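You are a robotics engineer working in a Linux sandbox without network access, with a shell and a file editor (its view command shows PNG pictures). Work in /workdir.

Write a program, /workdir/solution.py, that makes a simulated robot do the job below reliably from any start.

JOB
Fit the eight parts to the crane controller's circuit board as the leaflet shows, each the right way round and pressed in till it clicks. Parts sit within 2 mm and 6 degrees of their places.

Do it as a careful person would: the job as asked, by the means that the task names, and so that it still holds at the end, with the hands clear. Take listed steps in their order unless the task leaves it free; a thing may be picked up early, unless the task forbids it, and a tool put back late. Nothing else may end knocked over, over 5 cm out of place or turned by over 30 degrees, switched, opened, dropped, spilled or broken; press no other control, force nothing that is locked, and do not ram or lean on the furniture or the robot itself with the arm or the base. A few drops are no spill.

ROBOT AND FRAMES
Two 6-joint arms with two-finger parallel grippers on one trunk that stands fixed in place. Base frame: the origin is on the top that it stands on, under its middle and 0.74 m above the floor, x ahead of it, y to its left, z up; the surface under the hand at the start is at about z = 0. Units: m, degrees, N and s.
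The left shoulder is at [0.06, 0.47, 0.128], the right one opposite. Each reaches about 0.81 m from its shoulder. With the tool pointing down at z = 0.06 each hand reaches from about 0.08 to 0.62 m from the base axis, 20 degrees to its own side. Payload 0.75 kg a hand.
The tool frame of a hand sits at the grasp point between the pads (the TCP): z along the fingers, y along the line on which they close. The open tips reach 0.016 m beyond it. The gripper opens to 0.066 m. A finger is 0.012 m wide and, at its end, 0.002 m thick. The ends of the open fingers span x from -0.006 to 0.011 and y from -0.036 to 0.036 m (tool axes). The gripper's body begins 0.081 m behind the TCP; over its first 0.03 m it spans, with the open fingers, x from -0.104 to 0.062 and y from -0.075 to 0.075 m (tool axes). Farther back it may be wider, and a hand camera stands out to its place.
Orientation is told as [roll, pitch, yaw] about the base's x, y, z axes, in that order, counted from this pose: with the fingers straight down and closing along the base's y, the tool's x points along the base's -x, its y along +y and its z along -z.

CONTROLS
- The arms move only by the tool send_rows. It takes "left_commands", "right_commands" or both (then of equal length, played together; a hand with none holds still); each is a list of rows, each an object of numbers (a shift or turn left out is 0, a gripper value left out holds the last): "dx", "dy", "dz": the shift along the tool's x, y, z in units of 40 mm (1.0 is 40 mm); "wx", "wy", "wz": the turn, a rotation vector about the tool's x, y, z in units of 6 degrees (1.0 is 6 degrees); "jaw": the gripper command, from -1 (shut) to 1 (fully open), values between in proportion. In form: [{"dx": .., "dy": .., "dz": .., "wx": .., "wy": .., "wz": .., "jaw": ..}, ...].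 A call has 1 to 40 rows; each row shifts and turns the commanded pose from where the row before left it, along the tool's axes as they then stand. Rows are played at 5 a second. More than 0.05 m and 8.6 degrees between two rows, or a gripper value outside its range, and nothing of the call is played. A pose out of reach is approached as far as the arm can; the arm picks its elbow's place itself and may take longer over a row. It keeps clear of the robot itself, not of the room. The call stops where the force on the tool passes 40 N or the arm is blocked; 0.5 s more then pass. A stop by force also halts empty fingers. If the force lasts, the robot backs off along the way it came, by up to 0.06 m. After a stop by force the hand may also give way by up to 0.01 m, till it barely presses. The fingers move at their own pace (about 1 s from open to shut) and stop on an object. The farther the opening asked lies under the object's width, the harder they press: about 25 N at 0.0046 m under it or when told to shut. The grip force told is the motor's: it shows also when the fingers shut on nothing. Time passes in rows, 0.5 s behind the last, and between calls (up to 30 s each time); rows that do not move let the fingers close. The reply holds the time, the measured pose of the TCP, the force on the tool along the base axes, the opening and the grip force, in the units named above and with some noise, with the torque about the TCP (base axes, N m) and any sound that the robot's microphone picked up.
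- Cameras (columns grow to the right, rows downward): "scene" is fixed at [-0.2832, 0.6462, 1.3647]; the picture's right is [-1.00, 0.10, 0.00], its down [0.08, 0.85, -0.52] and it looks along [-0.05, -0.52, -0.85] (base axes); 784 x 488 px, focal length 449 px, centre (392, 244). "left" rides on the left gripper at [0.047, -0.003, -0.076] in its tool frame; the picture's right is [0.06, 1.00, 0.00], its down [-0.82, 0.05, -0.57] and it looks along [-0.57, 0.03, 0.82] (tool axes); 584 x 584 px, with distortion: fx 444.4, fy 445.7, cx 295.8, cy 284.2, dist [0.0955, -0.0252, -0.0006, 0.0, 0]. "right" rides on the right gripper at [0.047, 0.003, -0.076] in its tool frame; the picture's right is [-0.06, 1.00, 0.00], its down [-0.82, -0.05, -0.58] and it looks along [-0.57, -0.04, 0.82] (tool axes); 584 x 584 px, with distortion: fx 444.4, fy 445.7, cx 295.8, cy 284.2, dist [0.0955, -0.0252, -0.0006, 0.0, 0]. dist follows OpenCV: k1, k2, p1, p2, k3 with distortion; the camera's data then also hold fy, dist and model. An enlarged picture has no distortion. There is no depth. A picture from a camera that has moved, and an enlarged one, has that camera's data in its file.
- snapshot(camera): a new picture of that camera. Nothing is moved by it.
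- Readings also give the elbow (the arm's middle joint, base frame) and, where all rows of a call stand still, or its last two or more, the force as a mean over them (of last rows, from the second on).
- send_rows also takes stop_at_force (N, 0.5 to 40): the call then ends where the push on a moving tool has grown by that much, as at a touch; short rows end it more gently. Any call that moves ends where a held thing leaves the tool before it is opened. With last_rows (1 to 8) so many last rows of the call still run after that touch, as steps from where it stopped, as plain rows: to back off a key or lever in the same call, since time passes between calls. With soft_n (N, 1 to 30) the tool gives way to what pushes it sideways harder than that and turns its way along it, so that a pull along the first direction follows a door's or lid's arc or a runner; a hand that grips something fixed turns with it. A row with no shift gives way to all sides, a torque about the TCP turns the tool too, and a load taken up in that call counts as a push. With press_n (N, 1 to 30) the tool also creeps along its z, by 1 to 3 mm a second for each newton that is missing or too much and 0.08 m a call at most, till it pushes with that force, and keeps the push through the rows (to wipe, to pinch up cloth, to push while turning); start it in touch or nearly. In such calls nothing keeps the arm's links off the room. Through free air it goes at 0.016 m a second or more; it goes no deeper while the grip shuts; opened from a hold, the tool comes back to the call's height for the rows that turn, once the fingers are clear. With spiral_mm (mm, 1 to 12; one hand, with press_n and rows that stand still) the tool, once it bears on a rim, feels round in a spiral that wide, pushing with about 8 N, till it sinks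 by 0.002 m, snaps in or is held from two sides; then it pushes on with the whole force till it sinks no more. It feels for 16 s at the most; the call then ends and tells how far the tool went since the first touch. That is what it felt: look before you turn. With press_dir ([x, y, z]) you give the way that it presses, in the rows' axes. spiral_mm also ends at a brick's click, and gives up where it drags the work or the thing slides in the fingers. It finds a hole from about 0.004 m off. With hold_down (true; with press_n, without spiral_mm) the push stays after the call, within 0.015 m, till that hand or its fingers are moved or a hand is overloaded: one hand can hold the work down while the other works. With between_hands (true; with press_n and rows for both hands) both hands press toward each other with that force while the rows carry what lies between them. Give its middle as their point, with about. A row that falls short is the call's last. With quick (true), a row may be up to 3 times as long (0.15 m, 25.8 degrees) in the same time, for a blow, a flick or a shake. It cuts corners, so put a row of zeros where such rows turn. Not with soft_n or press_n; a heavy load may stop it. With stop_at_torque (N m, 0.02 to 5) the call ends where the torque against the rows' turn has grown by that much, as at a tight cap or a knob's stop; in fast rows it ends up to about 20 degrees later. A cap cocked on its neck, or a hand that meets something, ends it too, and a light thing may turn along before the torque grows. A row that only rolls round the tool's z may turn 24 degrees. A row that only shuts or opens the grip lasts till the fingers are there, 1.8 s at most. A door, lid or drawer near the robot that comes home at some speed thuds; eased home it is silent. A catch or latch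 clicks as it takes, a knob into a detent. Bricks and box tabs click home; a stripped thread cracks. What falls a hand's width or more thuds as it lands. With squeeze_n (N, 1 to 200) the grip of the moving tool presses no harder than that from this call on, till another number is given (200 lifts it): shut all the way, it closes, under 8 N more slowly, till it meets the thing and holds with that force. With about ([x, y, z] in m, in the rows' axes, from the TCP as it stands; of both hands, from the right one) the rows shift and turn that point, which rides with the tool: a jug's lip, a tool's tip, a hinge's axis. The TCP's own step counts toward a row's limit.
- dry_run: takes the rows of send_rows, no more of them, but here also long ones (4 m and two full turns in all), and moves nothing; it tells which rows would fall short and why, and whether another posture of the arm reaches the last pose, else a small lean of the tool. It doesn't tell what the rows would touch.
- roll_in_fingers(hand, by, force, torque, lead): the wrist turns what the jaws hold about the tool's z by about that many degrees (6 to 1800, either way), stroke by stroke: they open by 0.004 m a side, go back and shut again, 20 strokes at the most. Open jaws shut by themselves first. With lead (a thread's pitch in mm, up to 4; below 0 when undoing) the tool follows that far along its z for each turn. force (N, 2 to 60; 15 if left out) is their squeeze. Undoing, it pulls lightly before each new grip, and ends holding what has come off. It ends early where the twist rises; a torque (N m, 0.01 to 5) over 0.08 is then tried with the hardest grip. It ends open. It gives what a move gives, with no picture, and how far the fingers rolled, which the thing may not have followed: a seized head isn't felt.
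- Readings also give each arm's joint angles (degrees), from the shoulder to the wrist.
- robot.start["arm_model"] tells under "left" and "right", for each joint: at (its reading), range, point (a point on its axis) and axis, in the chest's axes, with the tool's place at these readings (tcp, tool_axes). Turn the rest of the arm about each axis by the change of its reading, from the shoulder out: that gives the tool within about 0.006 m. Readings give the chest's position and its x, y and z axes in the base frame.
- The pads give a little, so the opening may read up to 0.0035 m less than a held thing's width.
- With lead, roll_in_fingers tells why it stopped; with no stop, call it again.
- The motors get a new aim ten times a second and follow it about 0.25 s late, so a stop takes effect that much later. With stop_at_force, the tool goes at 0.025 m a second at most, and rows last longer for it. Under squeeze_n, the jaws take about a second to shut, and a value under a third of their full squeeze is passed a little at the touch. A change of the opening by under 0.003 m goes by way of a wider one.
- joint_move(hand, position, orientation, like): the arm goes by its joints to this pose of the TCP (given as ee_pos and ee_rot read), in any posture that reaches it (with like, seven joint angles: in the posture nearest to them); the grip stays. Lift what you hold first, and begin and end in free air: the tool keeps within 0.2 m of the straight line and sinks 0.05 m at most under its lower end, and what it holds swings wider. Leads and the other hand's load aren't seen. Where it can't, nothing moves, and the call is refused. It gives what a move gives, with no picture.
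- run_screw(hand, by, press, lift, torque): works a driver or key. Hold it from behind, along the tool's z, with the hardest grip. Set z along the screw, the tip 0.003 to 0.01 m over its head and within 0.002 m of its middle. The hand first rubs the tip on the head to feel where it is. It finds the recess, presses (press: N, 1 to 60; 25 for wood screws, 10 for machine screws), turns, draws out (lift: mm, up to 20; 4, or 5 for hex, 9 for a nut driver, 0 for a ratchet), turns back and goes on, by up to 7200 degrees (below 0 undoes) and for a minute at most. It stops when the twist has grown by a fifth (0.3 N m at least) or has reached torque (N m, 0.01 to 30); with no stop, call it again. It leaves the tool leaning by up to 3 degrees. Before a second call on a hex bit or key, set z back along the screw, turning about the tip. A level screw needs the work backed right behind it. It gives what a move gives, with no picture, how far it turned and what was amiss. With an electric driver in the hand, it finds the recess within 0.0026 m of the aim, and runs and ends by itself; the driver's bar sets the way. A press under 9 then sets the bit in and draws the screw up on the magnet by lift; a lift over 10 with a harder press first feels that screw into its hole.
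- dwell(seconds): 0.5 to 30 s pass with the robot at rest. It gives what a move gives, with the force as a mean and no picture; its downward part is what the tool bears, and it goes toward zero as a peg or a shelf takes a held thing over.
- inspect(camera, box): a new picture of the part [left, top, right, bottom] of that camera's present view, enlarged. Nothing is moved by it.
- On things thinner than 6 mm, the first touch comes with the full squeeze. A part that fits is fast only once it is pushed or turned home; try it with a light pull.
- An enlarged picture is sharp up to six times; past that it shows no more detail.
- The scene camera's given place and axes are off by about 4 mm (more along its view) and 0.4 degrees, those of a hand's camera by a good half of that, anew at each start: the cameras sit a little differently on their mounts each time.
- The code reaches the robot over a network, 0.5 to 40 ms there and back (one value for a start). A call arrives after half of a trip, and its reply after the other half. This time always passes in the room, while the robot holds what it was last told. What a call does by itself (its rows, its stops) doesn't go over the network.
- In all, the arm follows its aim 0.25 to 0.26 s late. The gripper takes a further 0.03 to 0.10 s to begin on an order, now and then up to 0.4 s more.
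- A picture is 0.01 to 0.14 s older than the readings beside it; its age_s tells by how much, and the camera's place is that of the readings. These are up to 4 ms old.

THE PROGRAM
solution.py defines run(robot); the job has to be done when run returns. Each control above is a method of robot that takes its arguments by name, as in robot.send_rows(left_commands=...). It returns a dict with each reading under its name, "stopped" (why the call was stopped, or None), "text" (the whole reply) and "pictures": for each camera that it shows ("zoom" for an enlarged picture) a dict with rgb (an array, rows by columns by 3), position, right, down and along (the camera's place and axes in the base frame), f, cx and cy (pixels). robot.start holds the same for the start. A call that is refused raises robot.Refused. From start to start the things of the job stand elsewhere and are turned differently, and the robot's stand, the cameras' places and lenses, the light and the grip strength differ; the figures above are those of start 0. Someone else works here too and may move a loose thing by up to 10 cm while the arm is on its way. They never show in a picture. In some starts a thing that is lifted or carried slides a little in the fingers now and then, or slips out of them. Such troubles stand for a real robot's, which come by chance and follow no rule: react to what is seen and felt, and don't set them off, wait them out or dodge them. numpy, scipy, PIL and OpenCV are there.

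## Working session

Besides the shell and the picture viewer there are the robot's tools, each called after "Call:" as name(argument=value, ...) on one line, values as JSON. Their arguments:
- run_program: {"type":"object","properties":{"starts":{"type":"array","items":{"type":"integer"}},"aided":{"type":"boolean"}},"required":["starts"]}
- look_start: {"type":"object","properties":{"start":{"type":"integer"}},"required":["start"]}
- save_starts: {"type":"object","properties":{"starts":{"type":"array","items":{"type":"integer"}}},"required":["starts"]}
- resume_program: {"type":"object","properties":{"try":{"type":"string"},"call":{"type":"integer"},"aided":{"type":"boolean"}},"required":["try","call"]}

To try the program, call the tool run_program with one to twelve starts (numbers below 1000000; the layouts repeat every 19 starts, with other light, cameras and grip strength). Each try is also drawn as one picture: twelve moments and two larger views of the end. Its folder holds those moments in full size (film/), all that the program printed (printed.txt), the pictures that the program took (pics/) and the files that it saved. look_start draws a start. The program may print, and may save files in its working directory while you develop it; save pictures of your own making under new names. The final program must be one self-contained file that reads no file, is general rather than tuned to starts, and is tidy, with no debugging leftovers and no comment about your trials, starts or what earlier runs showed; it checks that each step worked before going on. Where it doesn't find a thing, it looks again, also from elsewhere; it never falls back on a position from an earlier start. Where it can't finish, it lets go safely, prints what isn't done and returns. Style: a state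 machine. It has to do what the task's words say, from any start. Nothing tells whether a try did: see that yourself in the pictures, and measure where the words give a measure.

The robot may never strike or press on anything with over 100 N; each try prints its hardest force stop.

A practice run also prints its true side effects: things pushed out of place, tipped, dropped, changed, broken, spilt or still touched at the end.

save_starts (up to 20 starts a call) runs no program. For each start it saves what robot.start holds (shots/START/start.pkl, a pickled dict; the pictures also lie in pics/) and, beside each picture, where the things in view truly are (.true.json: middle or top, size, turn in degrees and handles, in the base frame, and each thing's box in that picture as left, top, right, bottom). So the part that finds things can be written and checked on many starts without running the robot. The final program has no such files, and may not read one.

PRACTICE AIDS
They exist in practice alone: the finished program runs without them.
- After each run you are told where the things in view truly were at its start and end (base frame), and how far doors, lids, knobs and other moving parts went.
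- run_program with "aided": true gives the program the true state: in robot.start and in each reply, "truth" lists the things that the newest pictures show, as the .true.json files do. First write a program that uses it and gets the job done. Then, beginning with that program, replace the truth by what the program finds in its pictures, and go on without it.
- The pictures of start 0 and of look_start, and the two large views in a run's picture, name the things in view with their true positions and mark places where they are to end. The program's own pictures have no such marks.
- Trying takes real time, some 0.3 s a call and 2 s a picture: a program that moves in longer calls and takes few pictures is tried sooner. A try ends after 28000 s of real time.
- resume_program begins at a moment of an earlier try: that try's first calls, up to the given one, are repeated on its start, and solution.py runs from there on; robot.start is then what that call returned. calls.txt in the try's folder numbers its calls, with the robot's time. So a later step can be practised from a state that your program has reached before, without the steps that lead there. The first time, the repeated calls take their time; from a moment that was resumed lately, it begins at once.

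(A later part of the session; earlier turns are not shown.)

```bash
cd /workdir && cat src/a_geom.py src/b_model.py
```

```text
"""Fits the eight parts to the crane controller's circuit board.

Lengths are in mm, angles in degrees, and poses are 4 x 4 matrices in the base frame unless
their name says otherwise. The hand cameras find the board and the parts by laying solid
models over their pictures; the same sightings calibrate the arms. The state machine is Job.
"""
import copy
import itertools

import cv2
import numpy as np
from scipy.fft import irfft2, rfft2
from scipy.optimize import least_squares
from scipy.spatial import ConvexHull
from scipy.spatial.transform import Rotation

# ---------------------------------------------------------------- geometry

X, Y, Z = np.eye(3)
DOWN = np.diag([-1.0, 1.0, -1.0])


def pose(rot=np.eye(3), pos=(0, 0, 0)):
    rot, pos = np.asarray(rot, float), np.asarray(pos, float)
    out = np.zeros(np.broadcast_shapes(rot.shape[:-2], pos.shape[:-1]) + (4, 4))
    out[..., :3, :3], out[..., :3, 3], out[..., 3, 3] = rot, pos, 1
    return out


def shift(pos):
    return pose(pos=pos)


inv = np.linalg.inv
norm = np.linalg.norm


def unit(v):
    return v / np.maximum(norm(v, axis=-1, keepdims=True), 1e-12)


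def carry(m, points):
    """The points, given in the frame m, in the frame that m is given in."""
    return points @ m[:3, :3].T + m[:3, 3]


def spin(vector):
    """Rotation matrices from rotation vectors."""
    vector = np.asarray(vector, float)
    flat = Rotation.from_rotvec(vector.reshape(-1, 3), degrees=True).as_matrix()
    return flat.reshape(vector.shape + (3,))


def spin_of(rot):
    flat = Rotation.from_matrix(rot.reshape(-1, 3, 3)).as_rotvec(degrees=True)
    return flat.reshape(rot.shape[:-1])


def angle(a, b):
    return np.degrees(np.arccos(np.clip((unit(a) * unit(b)).sum(-1), -1, 1)))


def align(a, b):
    """The least rotation that takes the direction a to b."""
    axis = np.cross(a, b)
    if norm(axis) < 1e-9:
        axis = np.cross(a, [0.3, 0.5, 0.8])
    return spin(unit(axis) * angle(a, b))


def wrap(degrees):
    return (degrees + 180) % 360 - 180


def heading(v):
    return np.degrees(np.arctan2(v[..., 1], v[..., 0]))


def nudge(m, step, centre=(0, 0, 0)):
    """The pose m turned by step[:3] about its point `centre` and shifted by step[3:]."""
    pivot, rot = carry(m, np.asarray(centre, float)), spin(step[:3])
    return pose(rot, pivot + step[3:] - rot @ pivot) @ m


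def step_between(a, b, centre=(0, 0, 0)):
    """The step by which nudge takes the pose a to b."""
    centre = np.asarray(centre, float)
    return np.r_[spin_of(b[:3, :3] @ a[:3, :3].T), carry(b, centre) - carry(a, centre)]


def between(a, b, count):
    """Poses along the straight line from a (left out) to b."""
    step = step_between(a, b)
    return np.array([nudge(a, step * k / count) for k in range(1, count + 1)])


def ring(count):
    a = np.arange(count) * 2 * np.pi / count
    return np.c_[np.cos(a), np.sin(a)]


def box(x, y, length, width, low, high, material, chamfer=0):
    """A solid is the hull of some corners, with a material. The chamfer is at the foot."""
    layers = [(high, 0)] + ([(low + chamfer, 0), (low, chamfer)] if chamfer else [(low, 0)])
    return np.array([(x + a * (length / 2 - cut), y + b * (width / 2 - cut), z)
                     for z, cut in layers for a in (-1, 1) for b in (-1, 1)]), material


def cylinder(x, y, diameter, low, high, material, sides=12, chamfer=0):
    """The chamfer is at the top."""
    layers = [(low, 0)] + ([(high - chamfer, 0), (high, chamfer)] if chamfer else [(high, 0)])
    return np.vstack([np.c_[ring(sides) * (diameter / 2 - cut) + [x, y], np.full(sides, z)]
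                      for z, cut in layers]), material


def planes_of(corners):
    planes = ConvexHull(corners).equations
    return planes[np.unique(planes.round(5), axis=0, return_index=True)[1]]


class Shape:
    """Convex solids, with points spread along their edges."""

    def __init__(self, solids, spacing):
        self.solids = solids
        self.planes = [planes_of(corners) for corners, _ in solids]
        self.material = np.array([material for _, material in solids] + ["ground"])
        self.corners = np.vstack([corners for corners, _ in solids])
        self.centre = (self.corners.min(0) + self.corners.max(0)) / 2
        self.radius = norm(self.corners - self.centre, axis=1).max()
        points, along = [], []
        for corners, _ in solids:
            hull = ConvexHull(corners)
            for i, neighbours in enumerate(hull.neighbors):
                for j in neighbours[neighbours > i]:
                    if hull.equations[i, :3] @ hull.equations[j, :3] < 0.9999:
                        a, b = corners[np.intersect1d(hull.simplices[i], hull.simplices[j])]
                        count = max(1, round(norm(b - a) / spacing))
                        points += [a + (b - a) * (k + 0.5) / count for k in range(count)]
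                        along += [b - a] * count
        self.points, self.along = np.array(points), unit(np.array(along))

    def cast(self, eye, rays):
        """Depth, solid (-1 for none) and face normal of what each ray meets first."""
        depth, solid = np.full(len(rays), np.inf), np.full(len(rays), -1)
        normal = np.zeros((len(rays), 3))
        for k, planes in enumerate(self.planes):
            slope = planes[:, :3] @ rays.T
            slope[slope == 0] = 1e-12
            reach = -(planes[:, :3] @ eye + planes[:, 3])[:, None] / slope
            entries = np.where(slope < 0, reach, -np.inf)
            entry, leave = entries.max(0), np.where(slope > 0, reach, np.inf).min(0)
            hit = np.flatnonzero((entry < leave) & (entry < depth) & (entry > 0))
            depth[hit], solid[hit] = entry[hit], k
            normal[hit] = planes[entries[:, hit].argmax(0), :3]
        return depth, solid, normal


# ---------------------------------------------------------------- the kit

# The board's frame lies on the middle of its top, x along it toward the power socket.
# A part's frame lies under its middle, with the board's axes once it is fitted.
BOARD_HEIGHT = 24.6
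WOOD_HEIGHT = 14.0
SOCKET_HEIGHT = 6.75


def headers(row, long, short, height=11.0):
    return [box(0, row, long, 5, 0, height, "black", 1.2),
            box(0, -row, short, 5, 0, height, "black", 1.2)]


def socket(x, y, length, width, wall=1.6):
    return ([box(x, y + s * (width - wall) / 2, length, wall, 0, SOCKET_HEIGHT, "black")
             for s in (-1, 1)] +
            [box(x + s * (length - wall) / 2, y, wall, width - 2 * wall, 0, SOCKET_HEIGHT, "black")
             for s in (-1, 1)])


def header_sockets(x, y, row, long, short):
    return socket(x, y + row, long + 4.2, 9.2) + socket(x, y - row, short + 4.2, 9.2)


def power_socket(y):
    walls = [(65.35, 67.2, -12.15, 12.15), (67.2, 76.85, 10.3, 12.15), (67.2, 76.85, -12.15, -10.3),
             (76.85, 79.1, 2.8, 12.15), (76.85, 79.1, -12.15, -2.8), (79.1, 81, -12.15, 12.15)]
    return [box((a + b) / 2, y + (c + d) / 2, b - a, d - c, 0, SOCKET_HEIGHT, "green")
            for a, b, c, d in walls]


BOARD_SOLIDS = (
    [box(0, 0, 180, 110, -1.6, 0, "board"), box(0, 0, 194.2, 122.3, -10.6, -8.5, "metal")]
    + header_sockets(-55, -26, 10.5, 40, 26) + header_sockets(-55, 28, 10.5, 26, 16)
    + header_sockets(0, 28, 8.5, 20, 10) + header_sockets(0, -26, 8.5, 20, 10)
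    + header_sockets(38, 28, 7, 14, 8) + power_socket(28) + socket(72, -26, 16.3, 19.3, 1.7)
    + [box(38, -26, 13.7, 13.7, 0, 6.9, "metal"), cylinder(38, -26, 6, 6.9, 17.6, "shaft", 12, 1.5)]
    + [cylinder(a * 85.2, b * 50.1, 5.3, 0, 1.3, "metal", 10) for a in (-1, 1) for b in (-1, 1)]
    + [box(-78 + 9 * k, -3, 3.4, 1.8, 0, 0.2, "black") for k in range(18)])


class Kind(Shape):
    """A kind of part.

    colour: the material that it is told by. weight: its centre of gravity.
    twins: by how many turns about its z it looks and fits the same (0 for all).
    holds: for turning it over, (closing axis, width, x or y across, z) of places to pinch.
    grips: for fitting it, (closing axis, width, height of the fingertips).
    """

    def __init__(self, name, solids, colour, weight, holds, grips, twins=1):
        super().__init__(solids, 1.0)
        self.name, self.colour, self.weight = name, colour, np.array(weight, float)
        self.holds, self.grips, self.twins = holds, grips, twins
        self.materials = sorted(set(self.material[:-1]))
        self.marked = [m for m in self.materials if m not in ("metal", "white")]
        self.hull = self.corners[ConvexHull(self.corners).vertices]
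        self.top = self.corners[:, 2].max()
        self.outlines = None

    def apart(self, a, b):
        """The angle between two rotations of the part, as far as it shows."""
        d = a.T @ b
        if self.twins == 0:
            return angle(d[2], Z)
        trace = max(np.trace(d), 2 * d[2, 2] - np.trace(d)) if self.twins == 2 else np.trace(d)
        return np.degrees(np.arccos(np.clip((trace - 1) / 2, -1, 1)))


SCREWS = (-7.7, -2.57, 2.57, 7.7)
PROCESSOR = Kind(
    "processor module",
    headers(10.5, 40, 26) + [
        box(0, 0, 52, 26, 11, 12.6, "blue"), box(6.1, 0, 19.7, 15.8, 12.6, 15.8, "metal"),
        box(-11, 0, 5.8, 5.8, 12.6, 13.4, "black"), box(-22.5, 0, 7, 8, 12.6, 15.5, "metal")],
    "blue", (0, 0.5, 9.5),
    holds=[(1, 26, u, 7.5) for u in (-7, 0, 7)] + [(0, 52, u, 11.8) for u in (-5, 0, 5)],
    grips=[(1, 26, 8.5)])
DISPLAY = Kind(
    "display module",
    headers(10.5, 26, 16) + [
        box(0, 0, 34, 26, 11, 12.6, "black"), box(0, 0, 31, 16, 12.6, 20, "white"),
        box(0, 0, 29.8, 13.8, 20, 20.15, "black")],
    "black", (0, 0.3, 12.5),
    holds=[(1, 26, 0, 8), (0, 34, 0, 11.8)],
    grips=[(1, 16, 14.3), (0, 31, 14.3)])
DRIVER = Kind(
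    "motor driver",
    headers(8.5, 20, 10) + [box(0, 0, 22, 22, 11, 12.6, "red"), box(0, 0, 13.9, 13.9, 12.6, 15.4, "metal")]
    + [box(3.2 * k, 0, 1.2, 14, 15.4, 24, "metal") for k in range(-2, 3)],
    "red", (0, 0.5, 13),
    holds=[(1, 22, 0, 9.5), (0, 22, 0, 11.8)],
    grips=[(1, 14, 15.5), (0, 14, 15.5)])
RELAY = Kind(
    "relay",
    headers(7.1, 14, 8, 8.1) + [box(0, 0, 17, 21, 8.1, 27.1, "orange")],
    "orange", (0, 0, 16.5),
    holds=[(1, 21, 0, 17), (0, 17, 0, 17)],
    grips=[(1, 21, 14.5), (0, 17, 14.5)])
PLUG = Kind(
    "terminal plug",
    [box(0, 0, 9, 20.1, 0, 8.1, "green", 1), box(5.7, 0, 2.4, 5.1, 0.9, 8.1, "green"),
     box(0, 0, 16, 22, 8.1, 22, "green")]
    + [cylinder(-2, y, 3.6, 22, 22.6, "metal", 8) for y in SCREWS]
    + [box(8.1, y, 0.2, 3.3, 12.1, 16.4, "black") for y in SCREWS],
    "green", (0, 0, 12.5),
    holds=[(1, 22, 0, 14), (0, 16, 0, 14)],
    grips=[(1, 22, 12.0), (0, 16, 12.0)])
FUSE = Kind(
    "cartridge fuse",
    [box(0, 0, 12, 15, 0, 20.4, "rose", 1), box(0, 0, 13, 16, 20.4, 22.1, "white"),
     box(0, 0, 2, 10.1, 22.1, 22.4, "metal")],
    "rose", (0, 0, 11.3),
    holds=[(1, 15, 0, 11), (0, 12, 0, 11)],
    grips=[(1, 15, 12.0), (0, 12, 12.0)], twins=2)
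KNOB = Kind(
    "speed knob",
    [cylinder(0, 0, 19.6, 0, 14.6, "yellow", 24), cylinder(0, 0, 14.8, 14.6, 15, "black", 16),
     cylinder(0, 0, 6.4, -0.05, 0, "hole")],
    "yellow", (0, 0, 7.6),
    holds=[(1, 20, 0, 7.5)],
    grips=[(1, 20, 5.0)], twins=0)
KINDS = (PROCESSOR, DISPLAY, DRIVER, RELAY, PLUG, FUSE, KNOB)


def look_alikes(kind):
    """The kinds that can't be told from this one by their colour alone, itself included."""
    return next((family for family in ((DRIVER, FUSE), (RELAY, KNOB)) if kind in family), (kind,))


class Slot:
    """A place on the board. `mouth` is how far above its seat the part begins to enter."""

    def __init__(self, kind, x, y, z=0.4, mouth=SOCKET_HEIGHT - 0.4):
        self.kind, self.seat, self.mouth = kind, shift([x, y, z]), mouth
        self.filled = False


def leaflet_steps():
    return [Slot(PROCESSOR, -55, -26), Slot(DISPLAY, -55, 28), Slot(DRIVER, 0, 28),
            Slot(DRIVER, 0, -26), Slot(RELAY, 38, 28), Slot(PLUG, 72, 28), Slot(FUSE, 72, -26),
            Slot(KNOB, 38, -26, 8.6, 9.0)]


# ---------------------------------------------------------------- the gripper

TIP = np.array([3.3, 0.0, 16.0])
# Sections through a finger: z, least and greatest x, inner and outer y beyond half the opening.
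FINGER = np.array([[16, -1.6, 8.3, -0.1, 1.6], [-14, -12.6, 14.4, 2.95, 14.1],
                   [-38, -26, 24, 4, 26], [-70, -28, 28, 4, 45]])


def finger_section(k, width, side):
    z, left, right, inner, outer = FINGER[k]
    return np.array([(x, side * (width / 2 + y), z)
                     for x, y in ((left, inner), (right, inner), (right, outer), (left, outer))])


def finger_solids(width):
    return [np.vstack([finger_section(k, width, side), finger_section(k + 1, width, side)])
            for side in (-1, 1) for k in range(len(FINGER) - 1)]
```

```bash
cd /workdir && cat src/c_vision.py
```

```text
# ---------------------------------------------------------------- seeing

class PAR: strange, step, area, pol, ori, bias, blur, keep = 5.0, 1.0, 1.0, 1.0, 1.0, 0.4, 0.7, 10  #DBG
# Hue, its tolerance, and the ranges of saturation and brightness.
TINTS = {
    "blue": (224, 14, 0.35, 0.95, 0.12, 1), "red": (3, 7, 0.42, 1, 0.15, 1),
    "orange": (28, 4, 0.66, 1, 0.25, 1), "green": (124, 14, 0.35, 0.85, 0.12, 1),
    "rose": (356, 12, 0.33, 0.55, 0.2, 0.8), "yellow": (41, 6, 0.66, 1, 0.25, 1),
    "hole": (36, 10, 0.66, 1, 0.1, 0.7), "black": (0, 180, 0, 0.35, 0, 0.24),
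    "metal": (40, 180, 0, 0.35, 0.3, 1), "white": (40, 180, 0, 0.35, 0.3, 1),
    "board": (138, 20, 0.3, 1, 0.15, 0.9), "cloth": (180, 14, 0.3, 1, 0.1, 0.9)}


def to_hsv(image):
    hsv = cv2.cvtColor(image / 255, cv2.COLOR_RGB2HSV)
    hsv[..., 1] *= 1.04 * hsv[..., 2] / (hsv[..., 2] + 0.04)
    return hsv


def strangeness(hsv, tint):
    """0 where the colours are of this tint, rising ever more slowly as they differ from it."""
    hue, sat, val = hsv[..., 0], hsv[..., 1], hsv[..., 2]

    def beyond(x, low, high):
        return np.maximum(np.maximum(low - x, x - high), 0)

    off_hue = np.radians(np.maximum(np.abs(wrap(hue - tint[0])) - tint[1], 0)) * sat
    return np.log1p((off_hue ** 2 + beyond(sat, *tint[2:4]) ** 2) * (val / (val + 0.1) / 0.07) ** 2
                    + (beyond(np.sqrt(val), tint[4] ** 0.5, tint[5] ** 0.5) / 0.045) ** 2)


def sample(image, uv, border=cv2.BORDER_REPLICATE):
    uv = uv.astype(np.float32)
    return cv2.remap(image, uv[..., 0], uv[..., 1], cv2.INTER_LINEAR, borderMode=border)


class Picture:
    """A picture without distortion. `free` marks where nothing known hides the view."""

    def __init__(self, data, camera, gains=1.0):
        self.camera, self.f, self.middle = camera, data["f"], np.array([data["cx"], data["cy"]])
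        self.image = (data["rgb"] * gains).astype(np.float32)
        self.free = np.full(self.image.shape[:2], 255, np.uint8)
        if "dist" in data:
            ideal = np.array([[self.f, 0, data["cx"]], [0, self.f, data["cy"]], [0, 0, 1]])
            lens = ideal.copy()
            lens[1, 1] = data["fy"]
            self.image, self.free = (cv2.undistort(a, lens, np.array(data["dist"], float), None, ideal)
                                     for a in (self.image, self.free))
        self.free = cv2.erode((self.free == 255).astype(np.uint8), np.ones((7, 7)), borderValue=0)
        self.maps = {}

    def blurred(self, sigma):
        sigma = round(sigma * 4) / 4
        if sigma not in self.maps:
            self.maps[sigma] = cv2.GaussianBlur(self.image, (0, 0), sigma)
        return self.maps[sigma]

    def unlike(self, material):
        """For each pixel, how strange its colour would be on this material."""
        if material not in self.maps:
            self.maps[material] = strangeness(to_hsv(self.blurred(1.0)), TINTS[material])
        return self.maps[material]

    def project(self, local):
        return local[..., :2] / np.maximum(local[..., 2:], 1) * self.f + self.middle

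    def pixel(self, points):
        return self.project(carry(inv(self.camera), points))

    def rays(self, uv):
        """Rays through these pixels in the base frame, one unit deep."""
        local = np.concatenate([(uv - self.middle) / self.f, np.ones(uv.shape[:-1] + (1,))], -1)
        return local @ self.camera[:3, :3].T

    def at_height(self, uv, height):
        rays, eye = self.rays(uv), self.camera[:3, 3]
        return eye + rays * (height - eye[2]) / np.minimum(rays[..., 2:], -1e-3)

    def scale(self, point):
        """Pixels to the mm at this point."""
        return self.f / max(carry(inv(self.camera), point)[2], 20)

    def shows(self, uv):
        flat = uv.reshape(-1, 1, 2)
        if not len(flat):
            return np.zeros(uv.shape[:-1], bool)
        size = np.array(self.free.shape[::-1]) - 1
        index = np.clip(np.round(flat[:, 0]), 0, size).astype(int)
        return self.free[index[:, 1], index[:, 0]].reshape(uv.shape[:-1]) > 0

    def without(self, solids, margin=1.0):
        """The same picture with these solids, widened by `margin`, marked as hidden."""
        other = copy.copy(self)
        other.free = self.free.copy()
        for corners in solids:
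            local = carry(inv(self.camera), corners)
            if local[:, 2].max() > 20:
                local[:, 2] = np.maximum(local[:, 2], 8)
                outline = cv2.convexHull(np.clip(self.project(local), -3e4, 3e4).astype(np.int32))
                cv2.fillConvexPoly(other.free, outline, 0)
                cv2.polylines(other.free, [outline], True, 0, int(2 * margin * self.f / local[:, 2].max()) + 3)
        return other


def white_balance(pictures):
    """The gains for red, green and blue that make the table in these pictures a middle grey."""
    colours = np.vstack([picture.blurred(1.5)[picture.free > 0][::7] for picture in pictures])
    _, sat, val = to_hsv(colours[None])[0].T
    grey = colours[(sat < 0.14) & (val > 0.3) & (val < 0.95)]
    if len(grey) < 500:
        return np.ones(3)
    return np.median(grey[:, 1:2] / grey, 0) * [1, 1, 0.97] * 150 / np.median(grey[:, 1])


class Edges:
    """The points on a shape's edges that a picture shows, and the materials on their two sides."""

    def __init__(self, shape, picture, m, aside=1.5):
        points = carry(m, shape.points)
        depth, uv = carry(inv(picture.camera), points)[:, 2], picture.pixel(points)
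        tangent = picture.pixel(points + 0.1 * shape.along @ m[:3, :3].T) - uv
        keep = np.flatnonzero((depth > 15) & picture.shows(uv)
                              & (norm(tangent, axis=1) * depth / picture.f > 0.02))
        eye = carry(inv(m), picture.camera[:3, 3])

        def cast(pixels):
            return shape.cast(eye, picture.rays(pixels) @ m[:3, :3])

        keep = keep[cast(uv[keep])[0] > depth[keep] - 0.15]
        across = unit(tangent[keep, ::-1] * [1, -1])
        (_, a, normal_a), (_, b, normal_b) = (cast(uv[keep] + s * aside * across) for s in (-1, 1))
        a, b = shape.material[a], shape.material[b]
        clear = (a != b) | ((a != "ground") & ((normal_a * normal_b).sum(1) < 0.6))
        self.points, self.uv = shape.points[keep[clear]], uv[keep[clear]]
        self.across, self.sides = across[clear], (a[clear], b[clear])


def steepest(picture, uv, across, reach, blur, sides=None):
    """How far along `across` the nearest clear step in colour lies, and how clear it is (0 to 1).

    With `sides`, a step counts only as far as it leads from the one material to the other.
    """
    pitch = max(0.5, blur / 2)
    offsets = np.arange(-int(reach / pitch) - 4, int(reach / pitch) + 5) * pitch
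    spots = uv[:, None] + across[:, None] * offsets[:, None]
    profile = sample(picture.blurred(blur), spots)
    slope = norm(profile[:, 4:-2] - profile[:, 2:-4], axis=2) / (2 * pitch)
    slope *= np.sqrt(130 / (profile[:, 3:-3].mean(2) + 20))
    inner, offsets = slope[:, 1:-1], offsets[4:-4]
    clear = np.clip(inner * blur / 6, 0, 1) * ((inner >= slope[:, :-2]) & (inner > slope[:, 2:]))
    if sides is not None:
        strange, step = np.zeros((2,) + inner.shape)
        for material in TINTS.keys() & set(np.concatenate(sides)):
            unlike = sample(picture.unlike(material), spots)
            a, b = (1.0 * (side == material)[:, None] for side in sides)
            strange += a * unlike[:, :-8] + b * unlike[:, 8:]
            step += (a - b) * (unlike[:, 8:] - unlike[:, :-8])
        clear *= np.exp(-strange / PAR.strange) * (0.5 + 0.5 * np.tanh(PAR.step * step + 0.3))
    merit = clear * inner ** 0.25 * np.exp(-0.7 * (offsets / reach) ** 2)
    best, rows = merit.argmax(1), np.arange(len(uv))
    a, b, c = (slope[rows, best + k] for k in range(3))
    fine = np.clip((a - c) / np.minimum(a - 2 * b + c, -1e-6) / 2, -0.5, 0.5)
    return offsets[best] + pitch * fine, clear[rows, best]


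class Fit:
    """Moves a shape till its edges lie on those in some pictures.

    spread: how far the pose may be expected to differ from the first one, as turns and shifts
    about the given axes. The last picture counts as taken from exactly where its camera is
    held to be; the others may lie a little off.
    """

    def __init__(self, shape, pictures, start, spread=(30, 30, 30, 30, 30, 30), axes=np.eye(3)):
        self.shape, self.pictures, self.pose, self.expected = shape, pictures, start, start
        both = np.kron(np.eye(2), axes)
        self.prior = both @ np.diag(1 / np.square(spread, dtype=float)) @ both.T
        self.offsets = np.zeros((len(pictures), 3))
        self.certainty, self.support, self.count = self.prior, 0.0, 0

    def seen_in(self, k):
        return shift(self.offsets[k]) @ self.pose

    def scale(self, k):
        return self.pictures[k].scale(carry(self.pose, self.shape.centre))

    def by_edges(self, *reaches):
        for reach in reaches:
            edges = [Edges(self.shape, p, self.seen_in(k)) for k, p in enumerate(self.pictures)]
            for _ in range(2):
                marks = []
                for k, (picture, e) in enumerate(zip(self.pictures, edges)):
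                    if len(e.points):
                        pixels = max(2.0, reach * self.scale(k))
                        uv = picture.pixel(carry(self.seen_in(k), e.points))
                        off, weight = steepest(picture, uv, e.across, pixels, max(0.75, pixels / 5), e.sides)
                        marks.append((k, e.points, e.across, (uv * e.across).sum(1) + off, weight,
                                      pixels / 2.5))
                self.solve(marks)
        return self

    def solve(self, marks):
        count = len(self.pictures)
        looseness = np.repeat([0.8] * (count - 1) + [0.01], 3)
        for _ in range(3):
            normal = np.diag(np.r_[np.zeros(6), 1 / looseness ** 2])
            normal[:6, :6] = self.prior
            pull = normal @ np.r_[step_between(self.pose, self.expected, self.shape.centre),
                                  -self.offsets.ravel()]
            self.support, self.count = 0.0, 0
            for k, points, across, goal, weight, tolerance in marks:
                picture, m = self.pictures[k], self.seen_in(k)
                points = carry(m, points)
                local = carry(inv(picture.camera), points)
                miss = goal - (picture.project(local) * across).sum(1)
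                slope = (np.c_[across, -(across * local[:, :2]).sum(1) / local[:, 2]]
                         * (picture.f / local[:, 2:])) @ picture.camera[:3, :3].T
                jacobian = np.zeros((len(miss), len(pull)))
                jacobian[:, :3] = np.radians(np.cross(points - carry(m, self.shape.centre), slope))
                jacobian[:, 3:6] = jacobian[:, 6 + 3 * k:9 + 3 * k] = slope
                weight = weight / (1 + (miss / tolerance) ** 2) ** 2
                self.support, self.count = self.support + weight.sum(), self.count + len(miss)
                weight = weight / (1 + (0.25 * self.scale(k)) ** 2 + tolerance ** 2)
                normal += jacobian.T @ (jacobian * weight[:, None])
                pull += jacobian.T @ (weight * miss)
            step = np.linalg.solve(normal, pull)
            self.pose = nudge(self.pose, step[:6], self.shape.centre)
            self.offsets += step[6:].reshape(-1, 3)
            self.certainty = normal[:6, :6]

    @property
    def quality(self):
        """The share of the edge points that found their edge."""
        return self.support / max(self.count, 20)


def finger_mount(picture, mount, width):
    """The camera's pose in the tool frame, corrected by where the picture shows the fingers."""
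    points, along = [], []
    for side in (-1, 1):
        tip, root = finger_section(0, width, side), finger_section(1, width, side)
        for a, b, spots in ((tip[2], root[2], np.linspace(0.05, 0.6, 14)),
                            (tip[0], tip[1], np.linspace(0.15, 0.85, 10)),
                            (tip[0], root[0], np.linspace(0.05, 1, 18))):
            points += [a + (b - a) * k for k in spots]
            along += [unit(b - a)] * len(spots)
    points, along = np.array(points), np.array(along)
    picture.image, picture.maps = np.sqrt(np.minimum(picture.image, 130)) * 16, {}

    def pixels(move, where):
        return picture.project(carry(inv(shift(move) @ mount), where))

    def refine(move, stages):
        for reach, blur in stages:
            uv = pixels(move, points)
            across = unit((pixels(move, points + 0.1 * along) - uv)[:, ::-1] * [1, -1])
            off, weight = steepest(picture, uv, across, reach, blur)
            found = least_squares(lambda x: (((pixels(x, points) - uv) * across).sum(1) - off) * weight,
                                  move, loss="cauchy", f_scale=reach / 4)
            move = found.x
        return (weight * (np.abs(found.fun) < 0.8)).mean(), move

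    stages = ((22, 3), (14, 2), (8, 1.5), (4, 1), (2.5, 0.75))
    quality, move = max((refine(np.array([x, y, 0.0]), stages) for x in (-3, 0, 3) for y in (-2, 2)),
                        key=lambda tried: tried[0])
    return shift(move) @ mount, quality


def board_guesses(picture):
    """Rough poses of the board, from laying its plan over the green in the picture."""
    pitch = 2.0
    green = (np.exp(-picture.unlike("board")) - 0.4) * picture.free
    centre = picture.at_height(picture.middle, BOARD_HEIGHT)
    steps = np.arange(-130, 131) * pitch
    grid = np.dstack(np.meshgrid(steps, steps) + (np.zeros((len(steps),) * 2),))
    plan = np.full((76, 110), -0.6, np.float32)
    for corners, material in BOARD_SOLIDS[:1] + BOARD_SOLIDS[2:]:
        outline = cv2.convexHull(np.round(corners[:, :2] / pitch + [54.5, 37.5]).astype(np.int32))
        cv2.fillConvexPoly(plan, outline, 1.0 if material in ("board", "green") else -1.0)
    found = []
    for yaw in range(-180, 180, 4):
        m = pose(spin(yaw * Z), centre)
        flat = sample(green.astype(np.float32), picture.pixel(carry(m, grid)), cv2.BORDER_CONSTANT)
        _, merit, _, (u, v) = cv2.minMaxLoc(cv2.matchTemplate(flat, plan, cv2.TM_CCORR))
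        found.append((merit, yaw, m @ shift([(u + 54.5 - 130) * pitch, (v + 37.5 - 130) * pitch, 0])))
    found.sort(key=lambda guess: -guess[0])
    other = next(guess for guess in found if abs(wrap(guess[1] - found[0][1])) > 150)
    return [found[0][2], other[2]]
```

```bash
cd /workdir && cat src/d_arm.py src/e_parts.py
```

```text
# ---------------------------------------------------------------- the arms

JOINTS = [0, 1, 3, 4, 5, 6]
OPEN = 66.0


class Trouble(Exception):
    """A step did not work out."""


class Arm:
    """One arm with its gripper and camera.

    Joint angles are always as the motors read them. `errors` holds what lies between those and
    the truth: the six joints' zeros, the stand's turn and shift, and the camera's turn. `lag`
    holds by how much each joint's command must lead it: against friction, and for each 100 mm
    of its load's lever. The robot doesn't tell its command, so `command` is reckoned from the
    rows and corrected, together with `lag`, by a Kalman filter with the covariance `doubt`.
    """

    def __init__(self, robot, side):
        self.robot, self.side = robot, side
        model = robot.start["arm_model"][side]
        chest = pose(Rotation.from_matrix(np.array(robot.start["chest axes"]).T).as_matrix(),
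                     np.array(robot.start["chest position"]) * 1000)
        self.datum, self.limits = np.array(model["at"])[JOINTS], np.array(model["range"])[JOINTS]
        self.pivots = carry(chest, np.array(model["point"])[JOINTS] * 1000)
        self.axes = unit(np.array(model["axis"])[JOINTS]) @ chest[:3, :3].T
        self.datum_tool = chest @ pose(Rotation.from_matrix(np.array(model["tool_axes"]).T).as_matrix(),
                                       np.array(model["tcp"]) * 1000)
        self.errors, self.sightings, self.clicks = np.zeros(15), [], 0
        self.lag = np.array([[0.27, 0.48, 0.5, 0.08, 0.12, 0.37], [0, 0.22, 0.15, 0.2, 0.3, 0]])
        self.doubt = np.diag(np.r_[np.zeros(6), np.full(6, 0.1), 0, 0.05, 0.05, 0.1, 0.2, 0] ** 2)
        self.read(robot.start)
        self.forget_command()
        self.asked, self.bias = OPEN, np.zeros(6)
        data = robot.start["pictures"][side]
        axes = Rotation.from_matrix(np.array([data["right"], data["down"], data["along"]]).T)
        self.plain_mount = inv(self.chain(self.q)[0]) @ pose(axes.as_matrix(),
                                                             np.array(data["position"]) * 1000)
        self.lens, self.gains = data, np.ones(3)

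    # -- kinematics

    def chain(self, q):
        """The tool's pose, and the joints' pivots and axes, as the motors see them."""
        turns = spin(self.axes * (q - self.datum)[..., None])
        m, pivots, axes = np.eye(4), [], []
        for k in range(6):
            m = m @ pose(turns[..., k, :, :], self.pivots[k] - turns[..., k, :, :] @ self.pivots[k])
            pivots.append(m[..., :3, :3] @ self.pivots[k] + m[..., :3, 3])
            axes.append(m[..., :3, :3] @ self.axes[k])
        return m @ self.datum_tool, np.stack(pivots, -2), np.stack(axes, -2)

    def unchain(self, tools, q):
        """Joint angles near q for these poses as the motors see them, and whether they get there."""
        q = np.broadcast_to(q, tools.shape[:-2] + (6,)).copy()
        for _ in range(25):
            m, pivots, axes = self.chain(q)
            miss = np.concatenate([spin_of(tools[..., :3, :3] @ np.swapaxes(m[..., :3, :3], -1, -2)) * 4,
                                   tools[..., :3, 3] - m[..., :3, 3]], -1)
            if np.abs(miss).max() < 1e-3:
                break
            slopes = np.concatenate([axes * 4, np.radians(np.cross(axes, m[..., None, :3, 3] - pivots))], -1)
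            step = np.linalg.solve(slopes @ np.swapaxes(slopes, -1, -2) + 1e-3 * np.eye(6),
                                   slopes @ miss[..., None])[..., 0]
            q += step * np.minimum(1, 25 / (np.abs(step).max(-1, keepdims=True) + 1e-9))
        return q, np.abs(miss).max(-1) < 0.05

    def stand(self, errors):
        return nudge(np.eye(4), errors[6:12], self.pivots[1])

    def forward(self, q, errors=None):
        errors = self.errors if errors is None else errors
        return self.stand(errors) @ self.chain(q + errors[:6])[0]

    def solve(self, tools, near=None):
        """Joint angles for these true poses, and how many degrees they keep from any limit."""
        tools = inv(self.stand(self.errors)) @ tools
        if near is None:
            def bearings(m):
                out = heading(m[..., :3, 3] - 200 * m[..., :3, 2] - self.pivots[1])
                return out, heading(m[..., :3, 1]) - out

            (out, roll), (out_now, roll_now) = bearings(tools), bearings(self.datum_tool)
            near = np.broadcast_to([0.0, 15, 75, 0, 90, 0], out.shape + (6,)).copy()
            near[..., 0] = wrap(self.datum[0] + np.sign(self.axes[0, 2]) * (out - out_now))
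            near[..., 5] = wrap(self.datum[5] + np.sign(self.axes[5, 2]) * (roll - roll_now))
        q, reached = self.unchain(tools, near)
        q = wrap(q - self.errors[:6])
        low = np.maximum(self.limits[:, 0], [-180, -180, 6, -110, 15, -180])
        high = np.minimum(self.limits[:, 1], [180, 180, 180, 110, 180, 180])
        return q, np.where(reached, np.minimum(q - low, high - q).min(-1), -99)

    @property
    def tool(self):
        return self.forward(self.q)

    def mount_with(self, errors):
        return self.plain_mount @ pose(spin(errors[12:]))

    @property
    def mount(self):
        return self.mount_with(self.errors)

    def note_sighting(self, picture, fit):
        spread = inv(fit.certainty) + np.diag([0.12] * 3 + [0.4] * 3) ** 2
        self.sightings.append((self.q, inv(picture.camera) @ fit.pose, np.linalg.cholesky(inv(spread)).T))

    def sighting_misses(self, errors, board):
        """By how much the board's sightings disagree with these errors, in their own spreads."""
        if not self.sightings:
            return np.zeros(0)
        cameras = self.forward(np.array([q for q, _, _ in self.sightings]), errors) @ self.mount_with(errors)
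        return np.concatenate([weight @ step_between(board, camera @ seen)
                               for camera, (_, seen, weight) in zip(cameras, self.sightings)])

    # -- moving

    def read(self, reply):
        name = self.side + "_"
        rot = Rotation.from_euler("xyz", reply[name + "ee_rot"], degrees=True).as_matrix() @ DOWN
        self.q = self.unchain(pose(rot, np.array(reply[name + "ee_pos"]) * 1000),
                              np.array(reply[name + "joint angles"])[JOINTS])[0]
        self.width = reply[name + "gripper_width"] * 1000
        self.force = np.array(reply[name + "ft_force"])
        self.reply = reply
        self.clicks += any(word in str(reply.get("heard")) for word in ("snap", "click"))

    def levers(self, q):
        tool, pivots, axes = self.chain(q)
        return np.cross(axes, carry(tool, -140 * Z) - pivots)[:, 2] / 100

    def twists(self):
        """The tool's turn and its shift at the base's origin, for one degree of each joint."""
        _, pivots, axes = self.chain(self.q)
        return np.c_[axes, np.radians(np.cross(pivots, axes))].T

    def command_for(self, q, way):
        """The command that brings the joints to q when they come this way (-1, 0 or 1 each)."""
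        return q + self.lag[0] * way + self.lag[1] * self.levers(q)

    def learn_lag(self, way):
        """Learns from where the joints have come to rest after running this way through free air."""
        per_twist = inv(self.twists())
        slopes = np.c_[-per_twist, np.diag(way), np.diag(self.levers(self.q))]
        noise = np.diag(np.where(way, 0.22, 0.6) ** 2)
        gain = self.doubt @ slopes.T @ inv(slopes @ self.doubt @ slopes.T + noise)
        change = gain @ (self.command - self.command_for(self.q, way))
        self.command = self.command + per_twist @ change[:6]
        self.lag += change[6:].reshape(2, 6)
        self.doubt -= gain @ slopes @ self.doubt

    def forget_command(self, spread=0.5):
        """After a touch the robot moves its command by an amount that it does not tell."""
        self.command = self.command_for(self.q, np.zeros(6))
        self.doubt[:6], self.doubt[:, :6] = 0, 0
        self.doubt[:6, :6] = spread ** 2 * self.twists() @ self.twists().T

    def send(self, commands, pace=40.0, rest=0):
        """Plays joint commands as rows of at most `pace` mm."""
        rows, last = [], self.command
        for command in commands:
            for count in itertools.count(1):
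                tools = self.chain(np.linspace(last, command, count + 1))[0]
                steps = inv(tools[:-1]) @ tools[1:]
                moves, turns = steps[:, :3, 3], spin_of(steps[:, :3, :3])
                if norm(moves, axis=1).max() <= pace and norm(turns, axis=1).max() <= 8.2:
                    break
            rows += [dict(zip(("dx", "dy", "dz", "wx", "wy", "wz"), row))
                     for row in np.c_[moves / 40, turns / 6].tolist()]
            last = command
        rows += [{} for _ in range(rest)]
        rows[0]["jaw"] = float(np.clip(self.asked / 33 - 1, -1, 1))
        for k in range(0, len(rows), 40):
            self.read(self.robot.send_rows(**{self.side + "_commands": rows[k:k + 40]}))
            DEBUG.sent(self, last, rows[k:k + 40], {})  #DBG
            if self.reply["stopped"]:
                self.forget_command(1.0)
                raise Trouble(f"the {self.side} arm was stopped: {self.reply['stopped']}")
        self.command = np.array(last)

    def follow(self, path, pace=40.0, rest=0):
        """Runs through these joint angles in free air, leading each joint against its friction."""
        commands, last = [], self.q
        for q in path:
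            way, far = np.sign(q - last) * (np.abs(q - last) > 0.25), np.abs(q - last) > 1.2
            commands.append(self.command_for(q, way))
            last = q
        self.aim = last  #DBG
        self.send(commands, pace, rest)
        if np.abs(self.q - last).max() > 5:
            self.forget_command(2.0)
            raise Trouble(f"the {self.side} arm fell short")
        if far.sum() > 3:
            self.learn_lag(way * far)
            self.bias = np.zeros(6)

    def slide(self, move, pace=10.0):
        """Shifts the tool along a straight line."""
        tools = between(self.tool, shift(move) @ self.tool, int(norm(move) / 20) + 1)
        self.follow(self.solve(tools, self.q)[0], pace)

    def push(self, move):
        """Shifts the command, and so presses harder on whatever the tool touches."""
        self.send([self.command + self.solve(shift(move) @ self.tool, self.q)[0] - self.q])

    def relax(self):
        self.send([self.command_for(self.q, np.zeros(6))])

    def trim(self, goal, joints, tolerance):
        """Swings these joints to their goal, again and again, till each is within `tolerance` mm."""
        tool, pivots, axes = self.chain(self.q)
        reach = np.radians(np.maximum(norm(np.cross(axes, carry(tool, TIP) - pivots), axis=1), 45))
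        way, lead = np.where(goal > self.q, 1.0, -1.0), np.zeros(6)
        for _ in range(6):
            off = joints & (np.abs(goal - self.q) * reach > tolerance)
            if not off.any():
                break
            command = np.where(off, self.command_for(goal, way) + lead, self.command_for(self.q, np.zeros(6)))
            wound_up = command - way * off * (2 * self.lag[0] + 1.2)
            self.send([wound_up, wound_up, (wound_up + command) / 2, command])
            lead += 0.8 * off * (goal - self.q)

    def dip(self, goal, back, tolerance, free=True):
        """Comes to a pose from `back` mm beyond it, as exactly as friction allows. Returns the miss.

        The joints that hardly move on the way are set first. What the others miss by is added to
        their aim for the next dip.
        """
        start = shift(back) @ goal
        top = self.solve(start, self.q)[0]
        path = self.solve(between(start, goal, max(2, round(norm(back) / 7.5))), top)[0]
        moving = np.abs(path[-1] - top) > 0.9
        way = np.sign(path[-1] - top) * moving
        top, path = np.where(moving, top, path[-1]), np.where(moving, path, path[-1])
        if np.abs(top - self.q).max() > 1.2:
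            self.send([self.command_for(top, np.sign(top - self.q) * (np.abs(top - self.q) > 0.4))], 15.0)
        self.trim(top, ~moving, tolerance)
        path = np.where(moving, path + self.bias, self.q)
        self.aim = path[-1]  #DBG
        self.send([self.command_for(q, way) for q in path])
        if free:
            self.bias += 0.8 * moving * (path[-1] - self.bias - self.q)
        return step_between(goal, self.tool, TIP)

    def grip(self, width):
        self.asked = width
        self.send([], rest=1)

    # -- looking

    def picture(self, data):
        fingers = [carry(self.tool, corners) for corners in finger_solids(self.width)]
        picture = Picture(data, self.tool @ self.mount, self.gains).without(fingers)
        DEBUG.picture(self, data, picture)  #DBG
        return picture

    def snapshot(self):
        return self.picture(self.robot.snapshot(camera=self.side)["pictures"][self.side])

    def close_up(self, point, radius):
        """An enlarged picture of what lies within `radius` of a point."""
        local = carry(inv(self.tool @ self.mount), point)
        size = np.array(self.lens["rgb"].shape[1::-1])
        half = np.clip(radius * self.lens["f"] / max(local[2], 20), 50, size.min() / 2)
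        middle = local[:2] / max(local[2], 20) * self.lens["f"] + [self.lens["cx"], self.lens["cy"]]
        middle = np.clip(middle, half, size - half)
        frame = np.r_[middle - half, middle + half].astype(int).tolist()
        return self.picture(self.robot.inspect(camera=self.side, box=frame)["pictures"]["zoom"])

    def aimed(self, points, bearings, leans, distances, raised=0.22):
        """Tool poses whose camera has a point this far off and this much above its middle.

        The camera looks along the bearing; a lean of 0 leaves the fingers straight down.
        """
        rot = spin(np.multiply.outer(bearings, Z)) @ spin(np.multiply.outer(leans, -Y)) @ DOWN
        sight = np.multiply.outer(distances, self.mount[:3, :3] @ unit(np.array([0, -raised, 1])))
        return pose(rot, points - (rot @ (sight + self.mount[:3, 3])[..., None])[..., 0])


def calibrate(arms, board, board_known):
    """Sets the arms' errors from their sightings of the board. Returns the board's pose."""
    spreads = np.r_[np.full(6, 3.0), np.full(3, 0.4), np.full(3, 3.0), np.full(3, 0.3)]

    def unpack(x):
        return x[3:].reshape(-1, 15), nudge(board, np.r_[0, 0, x[:3], 0])

    def misses(x):
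        errors, moved = unpack(x)
        return np.concatenate([x[:3] * (100 if board_known else 0.001), (errors / spreads).ravel()]
                              + [arm.sighting_misses(e, moved) for arm, e in zip(arms, errors)])

    start = np.concatenate([np.zeros(3)] + [arm.errors for arm in arms])
    errors, moved = unpack(least_squares(misses, start, loss="soft_l1", f_scale=2.5, max_nfev=25).x)
    for arm, e in zip(arms, errors):
        arm.errors = e
    return moved


# ---------------------------------------------------------------- telling how a part lies

def traits(colours, signs, areas, seen=1.0):
    """Maps of half the size by which a picture and a drawing are compared.

    They hold the direction of the edges in `colours`, the way each of `signs` rises, and `areas`.
    """
    def slopes(image):
        return [cv2.Sobel(image.astype(np.float32), -1, *order, scale=1 / 8) for order in ((1, 0), (0, 1))]

    x, y = slopes(colours)
    xx, xy, yy = (x * x).sum(2), (x * y).sum(2), (y * y).sum(2)
    maps = [PAR.ori * m / (xx + yy + 0.002) for m in (xx - yy, 2 * xy)]
    for sign, area in zip(signs, areas):
        x, y = slopes(sign)
        maps += [PAR.pol * m / np.sqrt(x * x + y * y + 0.06) for m in (x, y)] + [PAR.area * 0.3 * area]
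    return np.array([cv2.GaussianBlur((m * seen).astype(np.float32), (0, 0), 2 * PAR.blur)[::2, ::2] for m in maps])


def drawn_traits(kind, eye, rays):
    _, solid, normal = kind.cast(eye, rays.reshape(-1, 3))
    material = kind.material[solid].reshape(rays.shape[:2])
    masks = [material == m for m in kind.marked]
    colours = np.dstack([0.1 * normal.reshape(rays.shape), 0.1 * (material == "ground")] + masks)
    return traits(colours, masks, masks)


def seen_traits(kind, picture, uv):
    blurred = picture.blurred(max(0.75, 0.4 * norm(uv[0, 1] - uv[0, 0])))
    unlike = [sample(picture.unlike(m), uv) for m in kind.marked]
    return traits(np.sqrt(sample(blurred, uv) / 40), [-u for u in unlike],
                  [np.maximum(1 - u, -1.5) for u in unlike], picture.shows(uv))


def square(count, pitch, depth):
    steps = (np.arange(count) - count / 2) * pitch
    return np.dstack(np.meshgrid(steps, steps) + (np.full((count, count), depth),))


class Drawings:
    """Drawings of a part, ready to be slid over a picture's traits of twice their size."""

    def __init__(self, maps):
        self.cells, self.size = maps.shape[-1], (2 * maps.shape[-1],) * 2
        self.spectra = np.conj(rfft2(maps, self.size)).transpose(2, 3, 0, 1).copy()
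        self.weights = PAR.bias * np.square(maps).sum((1, 2, 3))[:, None, None]

    def merits(self, maps):
        """For each drawing, its merit at each shift; the middle one is no shift."""
        product = (self.spectra @ rfft2(maps).transpose(1, 2, 0)[..., None])[..., 0].transpose(2, 0, 1)
        return irfft2(product, self.size)[:, :self.cells + 1, :self.cells + 1] - self.weights


class Outlines:
    """How a kind of part looks from all round, and the ways it can lie."""

    FAR, CELLS = 160.0, 32

    def __init__(self, kind, count=360):
        k = np.arange(count) + 0.5
        z, around = 1 - 2 * k / count, k * np.pi * (3 - 5 ** 0.5)
        self.sights = np.c_[np.sqrt(1 - z * z) * np.cos(around), np.sqrt(1 - z * z) * np.sin(around), z]
        self.rots = np.array([align(sight, Z) for sight in self.sights])
        self.cell = 2.2 * kind.radius / self.CELLS
        rays = square(2 * self.CELLS, self.cell / 2, self.FAR)
        self.drawings = Drawings(np.array([drawn_traits(kind, kind.centre - sight * self.FAR, rays @ rot)
                                           for sight, rot in zip(self.sights, self.rots)]))
        self.rests = []
        for down in planes_of(kind.hull)[:, :3]:
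            rot = align(down, -Z)
            rocked = spin(np.c_[ring(8), np.zeros(8)] * 3) @ rot
            heights = -((kind.hull - kind.weight) @ np.r_[rocked[:, 2], rot[2:]].T).min(0)
            if heights[:-1].min() > heights[-1] and all(
                    kind.apart(align(other[2], Z), align(-down, Z)) > 5 for other in self.rests):
                self.rests.append(rot)


def outlines_of(kind):
    kind.outlines = kind.outlines or Outlines(kind)
    return kind.outlines


class Matches:
    """How well each outline of a part, at each roll, suits one picture near a point, and where."""

    def __init__(self, kind, picture, point):
        self.outlines = outlines = outlines_of(kind)
        self.eye, cells = picture.camera[:3, 3], outlines.CELLS
        far = norm(point - self.eye)
        self.frame = align(picture.camera[:3, 2], point - self.eye) @ picture.camera[:3, :3]
        self.frames = self.frame @ spin(np.outer(np.arange(0, 360, 10), Z))
        grid = square(4 * cells, outlines.cell / 2, far)
        moves = square(cells + 2, outlines.cell, far)[1:, 1:].reshape(-1, 3)
        merits, rays = [], []
        for frame in self.frames:
            found = outlines.drawings.merits(seen_traits(kind, picture, picture.pixel(self.eye + grid @ frame.T)))
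            found = found.reshape(len(found), -1)
            merits.append(found.max(1))
            rays.append(unit(moves[found.argmax(1)] @ frame.T))
        self.merits, self.rays = np.array(merits), np.array(rays)

    def rotations(self):
        return (self.frames[:, None] @ self.outlines.rots).reshape(-1, 3, 3)

    def at(self, rots):
        """The merits of these rotations of the part, and the rays to where its centre would be."""
        local = self.frame.T @ rots
        sight = (local[:, 2] @ self.outlines.sights.T).argmax(1)
        roll = local @ np.swapaxes(self.outlines.rots[sight], 1, 2)
        roll = np.degrees(np.arctan2(roll[:, 1, 0] - roll[:, 0, 1], roll[:, 0, 0] + roll[:, 1, 1]))
        roll = np.round(roll / 10).astype(int) % len(self.frames)
        return self.merits[roll, sight], self.rays[roll, sight]


def guesses(kind, matches, rots, near, count):
    """The poses, well apart, among these rotations that all the pictures favour."""
    merits, rays = zip(*(m.at(rots) for m in matches))
    across = np.eye(3) - np.array(rays)[..., None] * np.array(rays)[..., None, :]
    eyes = np.array([m.eye for m in matches])[:, None, :, None]
    centres = np.linalg.solve(across.sum(0) + 0.01 * np.eye(3), (across @ eyes).sum(0) + 0.01 * near[:, None])
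    misses = norm((across @ (centres - eyes))[..., 0], axis=-1)
    merits = (np.array(merits) - 0.3 * np.max(merits) * (1 - np.exp(-(misses / 5) ** 2))).sum(0)
    found = []
    for k in np.argsort(-merits)[:1500]:
        if len(found) < count and all(kind.apart(rots[k], other[:3, :3]) > 24 for other in found):
            found.append(pose(rots[k], centres[k, :, 0] - rots[k] @ kind.centre))
    return found


def likeness(kind, picture, m):
    """How well a pose explains a picture: edges found and looked for (mm), and area of wrong colour."""
    centre = carry(m, kind.centre)
    scale, pitch = picture.scale(centre), kind.radius / 26
    uv = square(56, pitch, 0)[..., :2] * scale + picture.pixel(centre)
    hit = kind.cast(carry(inv(m), picture.camera[:3, 3]), picture.rays(uv.reshape(-1, 2)) @ m[:3, :3])[1]
    material = np.where(picture.shows(uv), kind.material[hit].reshape(uv.shape[:2]), "ground")
    unlike = np.concatenate([sample(picture.unlike(name), uv)[material == name] for name in kind.materials])
    edges = Edges(kind, picture, m, 0.25 * scale)
    if not len(edges.points):
        return np.zeros(6)
    off, weight = steepest(picture, edges.uv, edges.across, max(2, 0.6 * scale), max(0.75, 0.12 * scale), edges.sides)
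    found = weight * np.exp(-(off / max(0.8, 0.3 * scale)) ** 2)
    sure = (edges.sides[0] != edges.sides[1]) & np.isin(edges.sides, kind.marked).any(0)
    return np.array([found[sure].sum(), sure.sum(), found[~sure].sum(), (~sure).sum(),
                     np.minimum(unlike, 3).sum() * pitch ** 2, len(unlike) * pitch ** 2])


WEIGHTS = np.array([2.0, -0.5, 2.0, -0.3, -0.1, 0.1])


class Sighting:
    """The likeliest pose of a part, with its lead over the next and the share of its edges found."""

    def __init__(self, kind, m, merit, lead, quality):
        self.kind, self.pose, self.merit, self.lead, self.quality = kind, m, merit, lead, quality


def recognise(kind, pictures, point, room):
    """Tells how the part lies that these pictures show near a point."""
    matches = [Matches(kind, picture, point) for picture in pictures]
    lying = (spin(np.outer(np.arange(0, 360, 5), Z))[None]
             @ np.array(outlines_of(kind).rests)[:, None]).reshape(-1, 3, 3)
    tried = []

    def attempt(start, tilt):
        fit = Fit(kind, pictures, start, (tilt, tilt, 30, 8, 8, 8)).by_edges(3, 2, 1.2, 0.6)
        signs = np.mean([likeness(kind, picture, fit.seen_in(k)) for k, picture in enumerate(pictures)], 0)
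        adrift = 8 * max(abs(room.hovering(kind, fit.pose)) - 5, 0)
        tried.append((signs @ WEIGHTS - adrift - 4 * (tilt > 1), fit.pose, signs[0] / max(signs[1], 30), tilt))
        DEBUG.tried.append((tried[-1], signs, adrift, start, fit))  #DBG

    for rots, count, tilt in ((lying, 5, 0.5), (matches[-1].rotations(), 6, 30)):
        for start in guesses(kind, matches, rots, point, count):
            attempt(start, tilt)
    _, m, _, tilt = max(tried, key=lambda t: t[0])
    if kind.twins == 1:
        attempt(m @ pose(spin(180 * Z)), tilt)
    merit, m, quality, _ = max(tried, key=lambda t: t[0])
    rival = max([t[0] for t in tried if kind.apart(t[1][:3, :3], m[:3, :3]) > 25], default=0)
    return Sighting(kind, m, merit, merit - rival, quality)


def relocate(kind, picture, expected, spread, axes=np.eye(3)):
    """Finds a part that lies about as expected, give or take `spread` about these axes."""
    eye, centre, cells = picture.camera[:3, 3], carry(expected, kind.centre), 44
    far, cell = norm(centre - eye), 2.2 * kind.radius / cells
    frame = align(picture.camera[:3, 2], centre - eye) @ picture.camera[:3, :3]
    turns = [np.zeros(3)] + [way * axes[:, k] for k in range(3)
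                             for turn in np.arange(8, 2 * spread[k], 8) for way in (-turn, turn)]
    poses = [nudge(expected, np.r_[turn, 0, 0, 0], kind.centre) for turn in turns]
    rays = square(2 * cells, cell / 2, far) @ frame.T
    drawings = Drawings(np.array([drawn_traits(kind, carry(inv(m), eye), rays @ m[:3, :3]) for m in poses]))
    merits = drawings.merits(seen_traits(kind, picture, picture.pixel(eye + square(4 * cells, cell / 2, far) @ frame.T)))
    doubt = axes @ np.diag(np.square(spread[3:], dtype=float)) @ axes.T
    weights = inv(frame[:, :2].T @ doubt @ frame[:, :2] + np.eye(2))
    moves = square(cells + 2, cell, 0)[1:, 1:, :2]
    merits -= 0.02 * np.ptp(merits) * ((moves @ weights) * moves).sum(-1)
    tried = []
    for m, merit in zip(poses, merits):
        peaks = merit == cv2.dilate(merit, np.ones((5, 5)))
        tried += [(value, shift(doubt @ frame[:, :2] @ weights @ move) @ m)
                  for value, move in zip(merit[peaks], moves[peaks])]
    found = []
    for start in [expected] + [m for _, m in sorted(tried, key=lambda t: -t[0])[:3]]:
        fit = Fit(kind, [picture], expected, spread, axes)
        fit.pose = start
        fit.by_edges(2.2, 1.5, 1.0, 0.6, 0.5)
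        signs, off = likeness(kind, picture, fit.pose), step_between(expected, fit.pose, kind.centre)
        found.append(Sighting(kind, fit.pose, signs @ WEIGHTS - 2 * off @ fit.prior @ off, 0, signs[0] / max(signs[1], 30)))
    return max(found, key=lambda sighting: sighting.merit)
```

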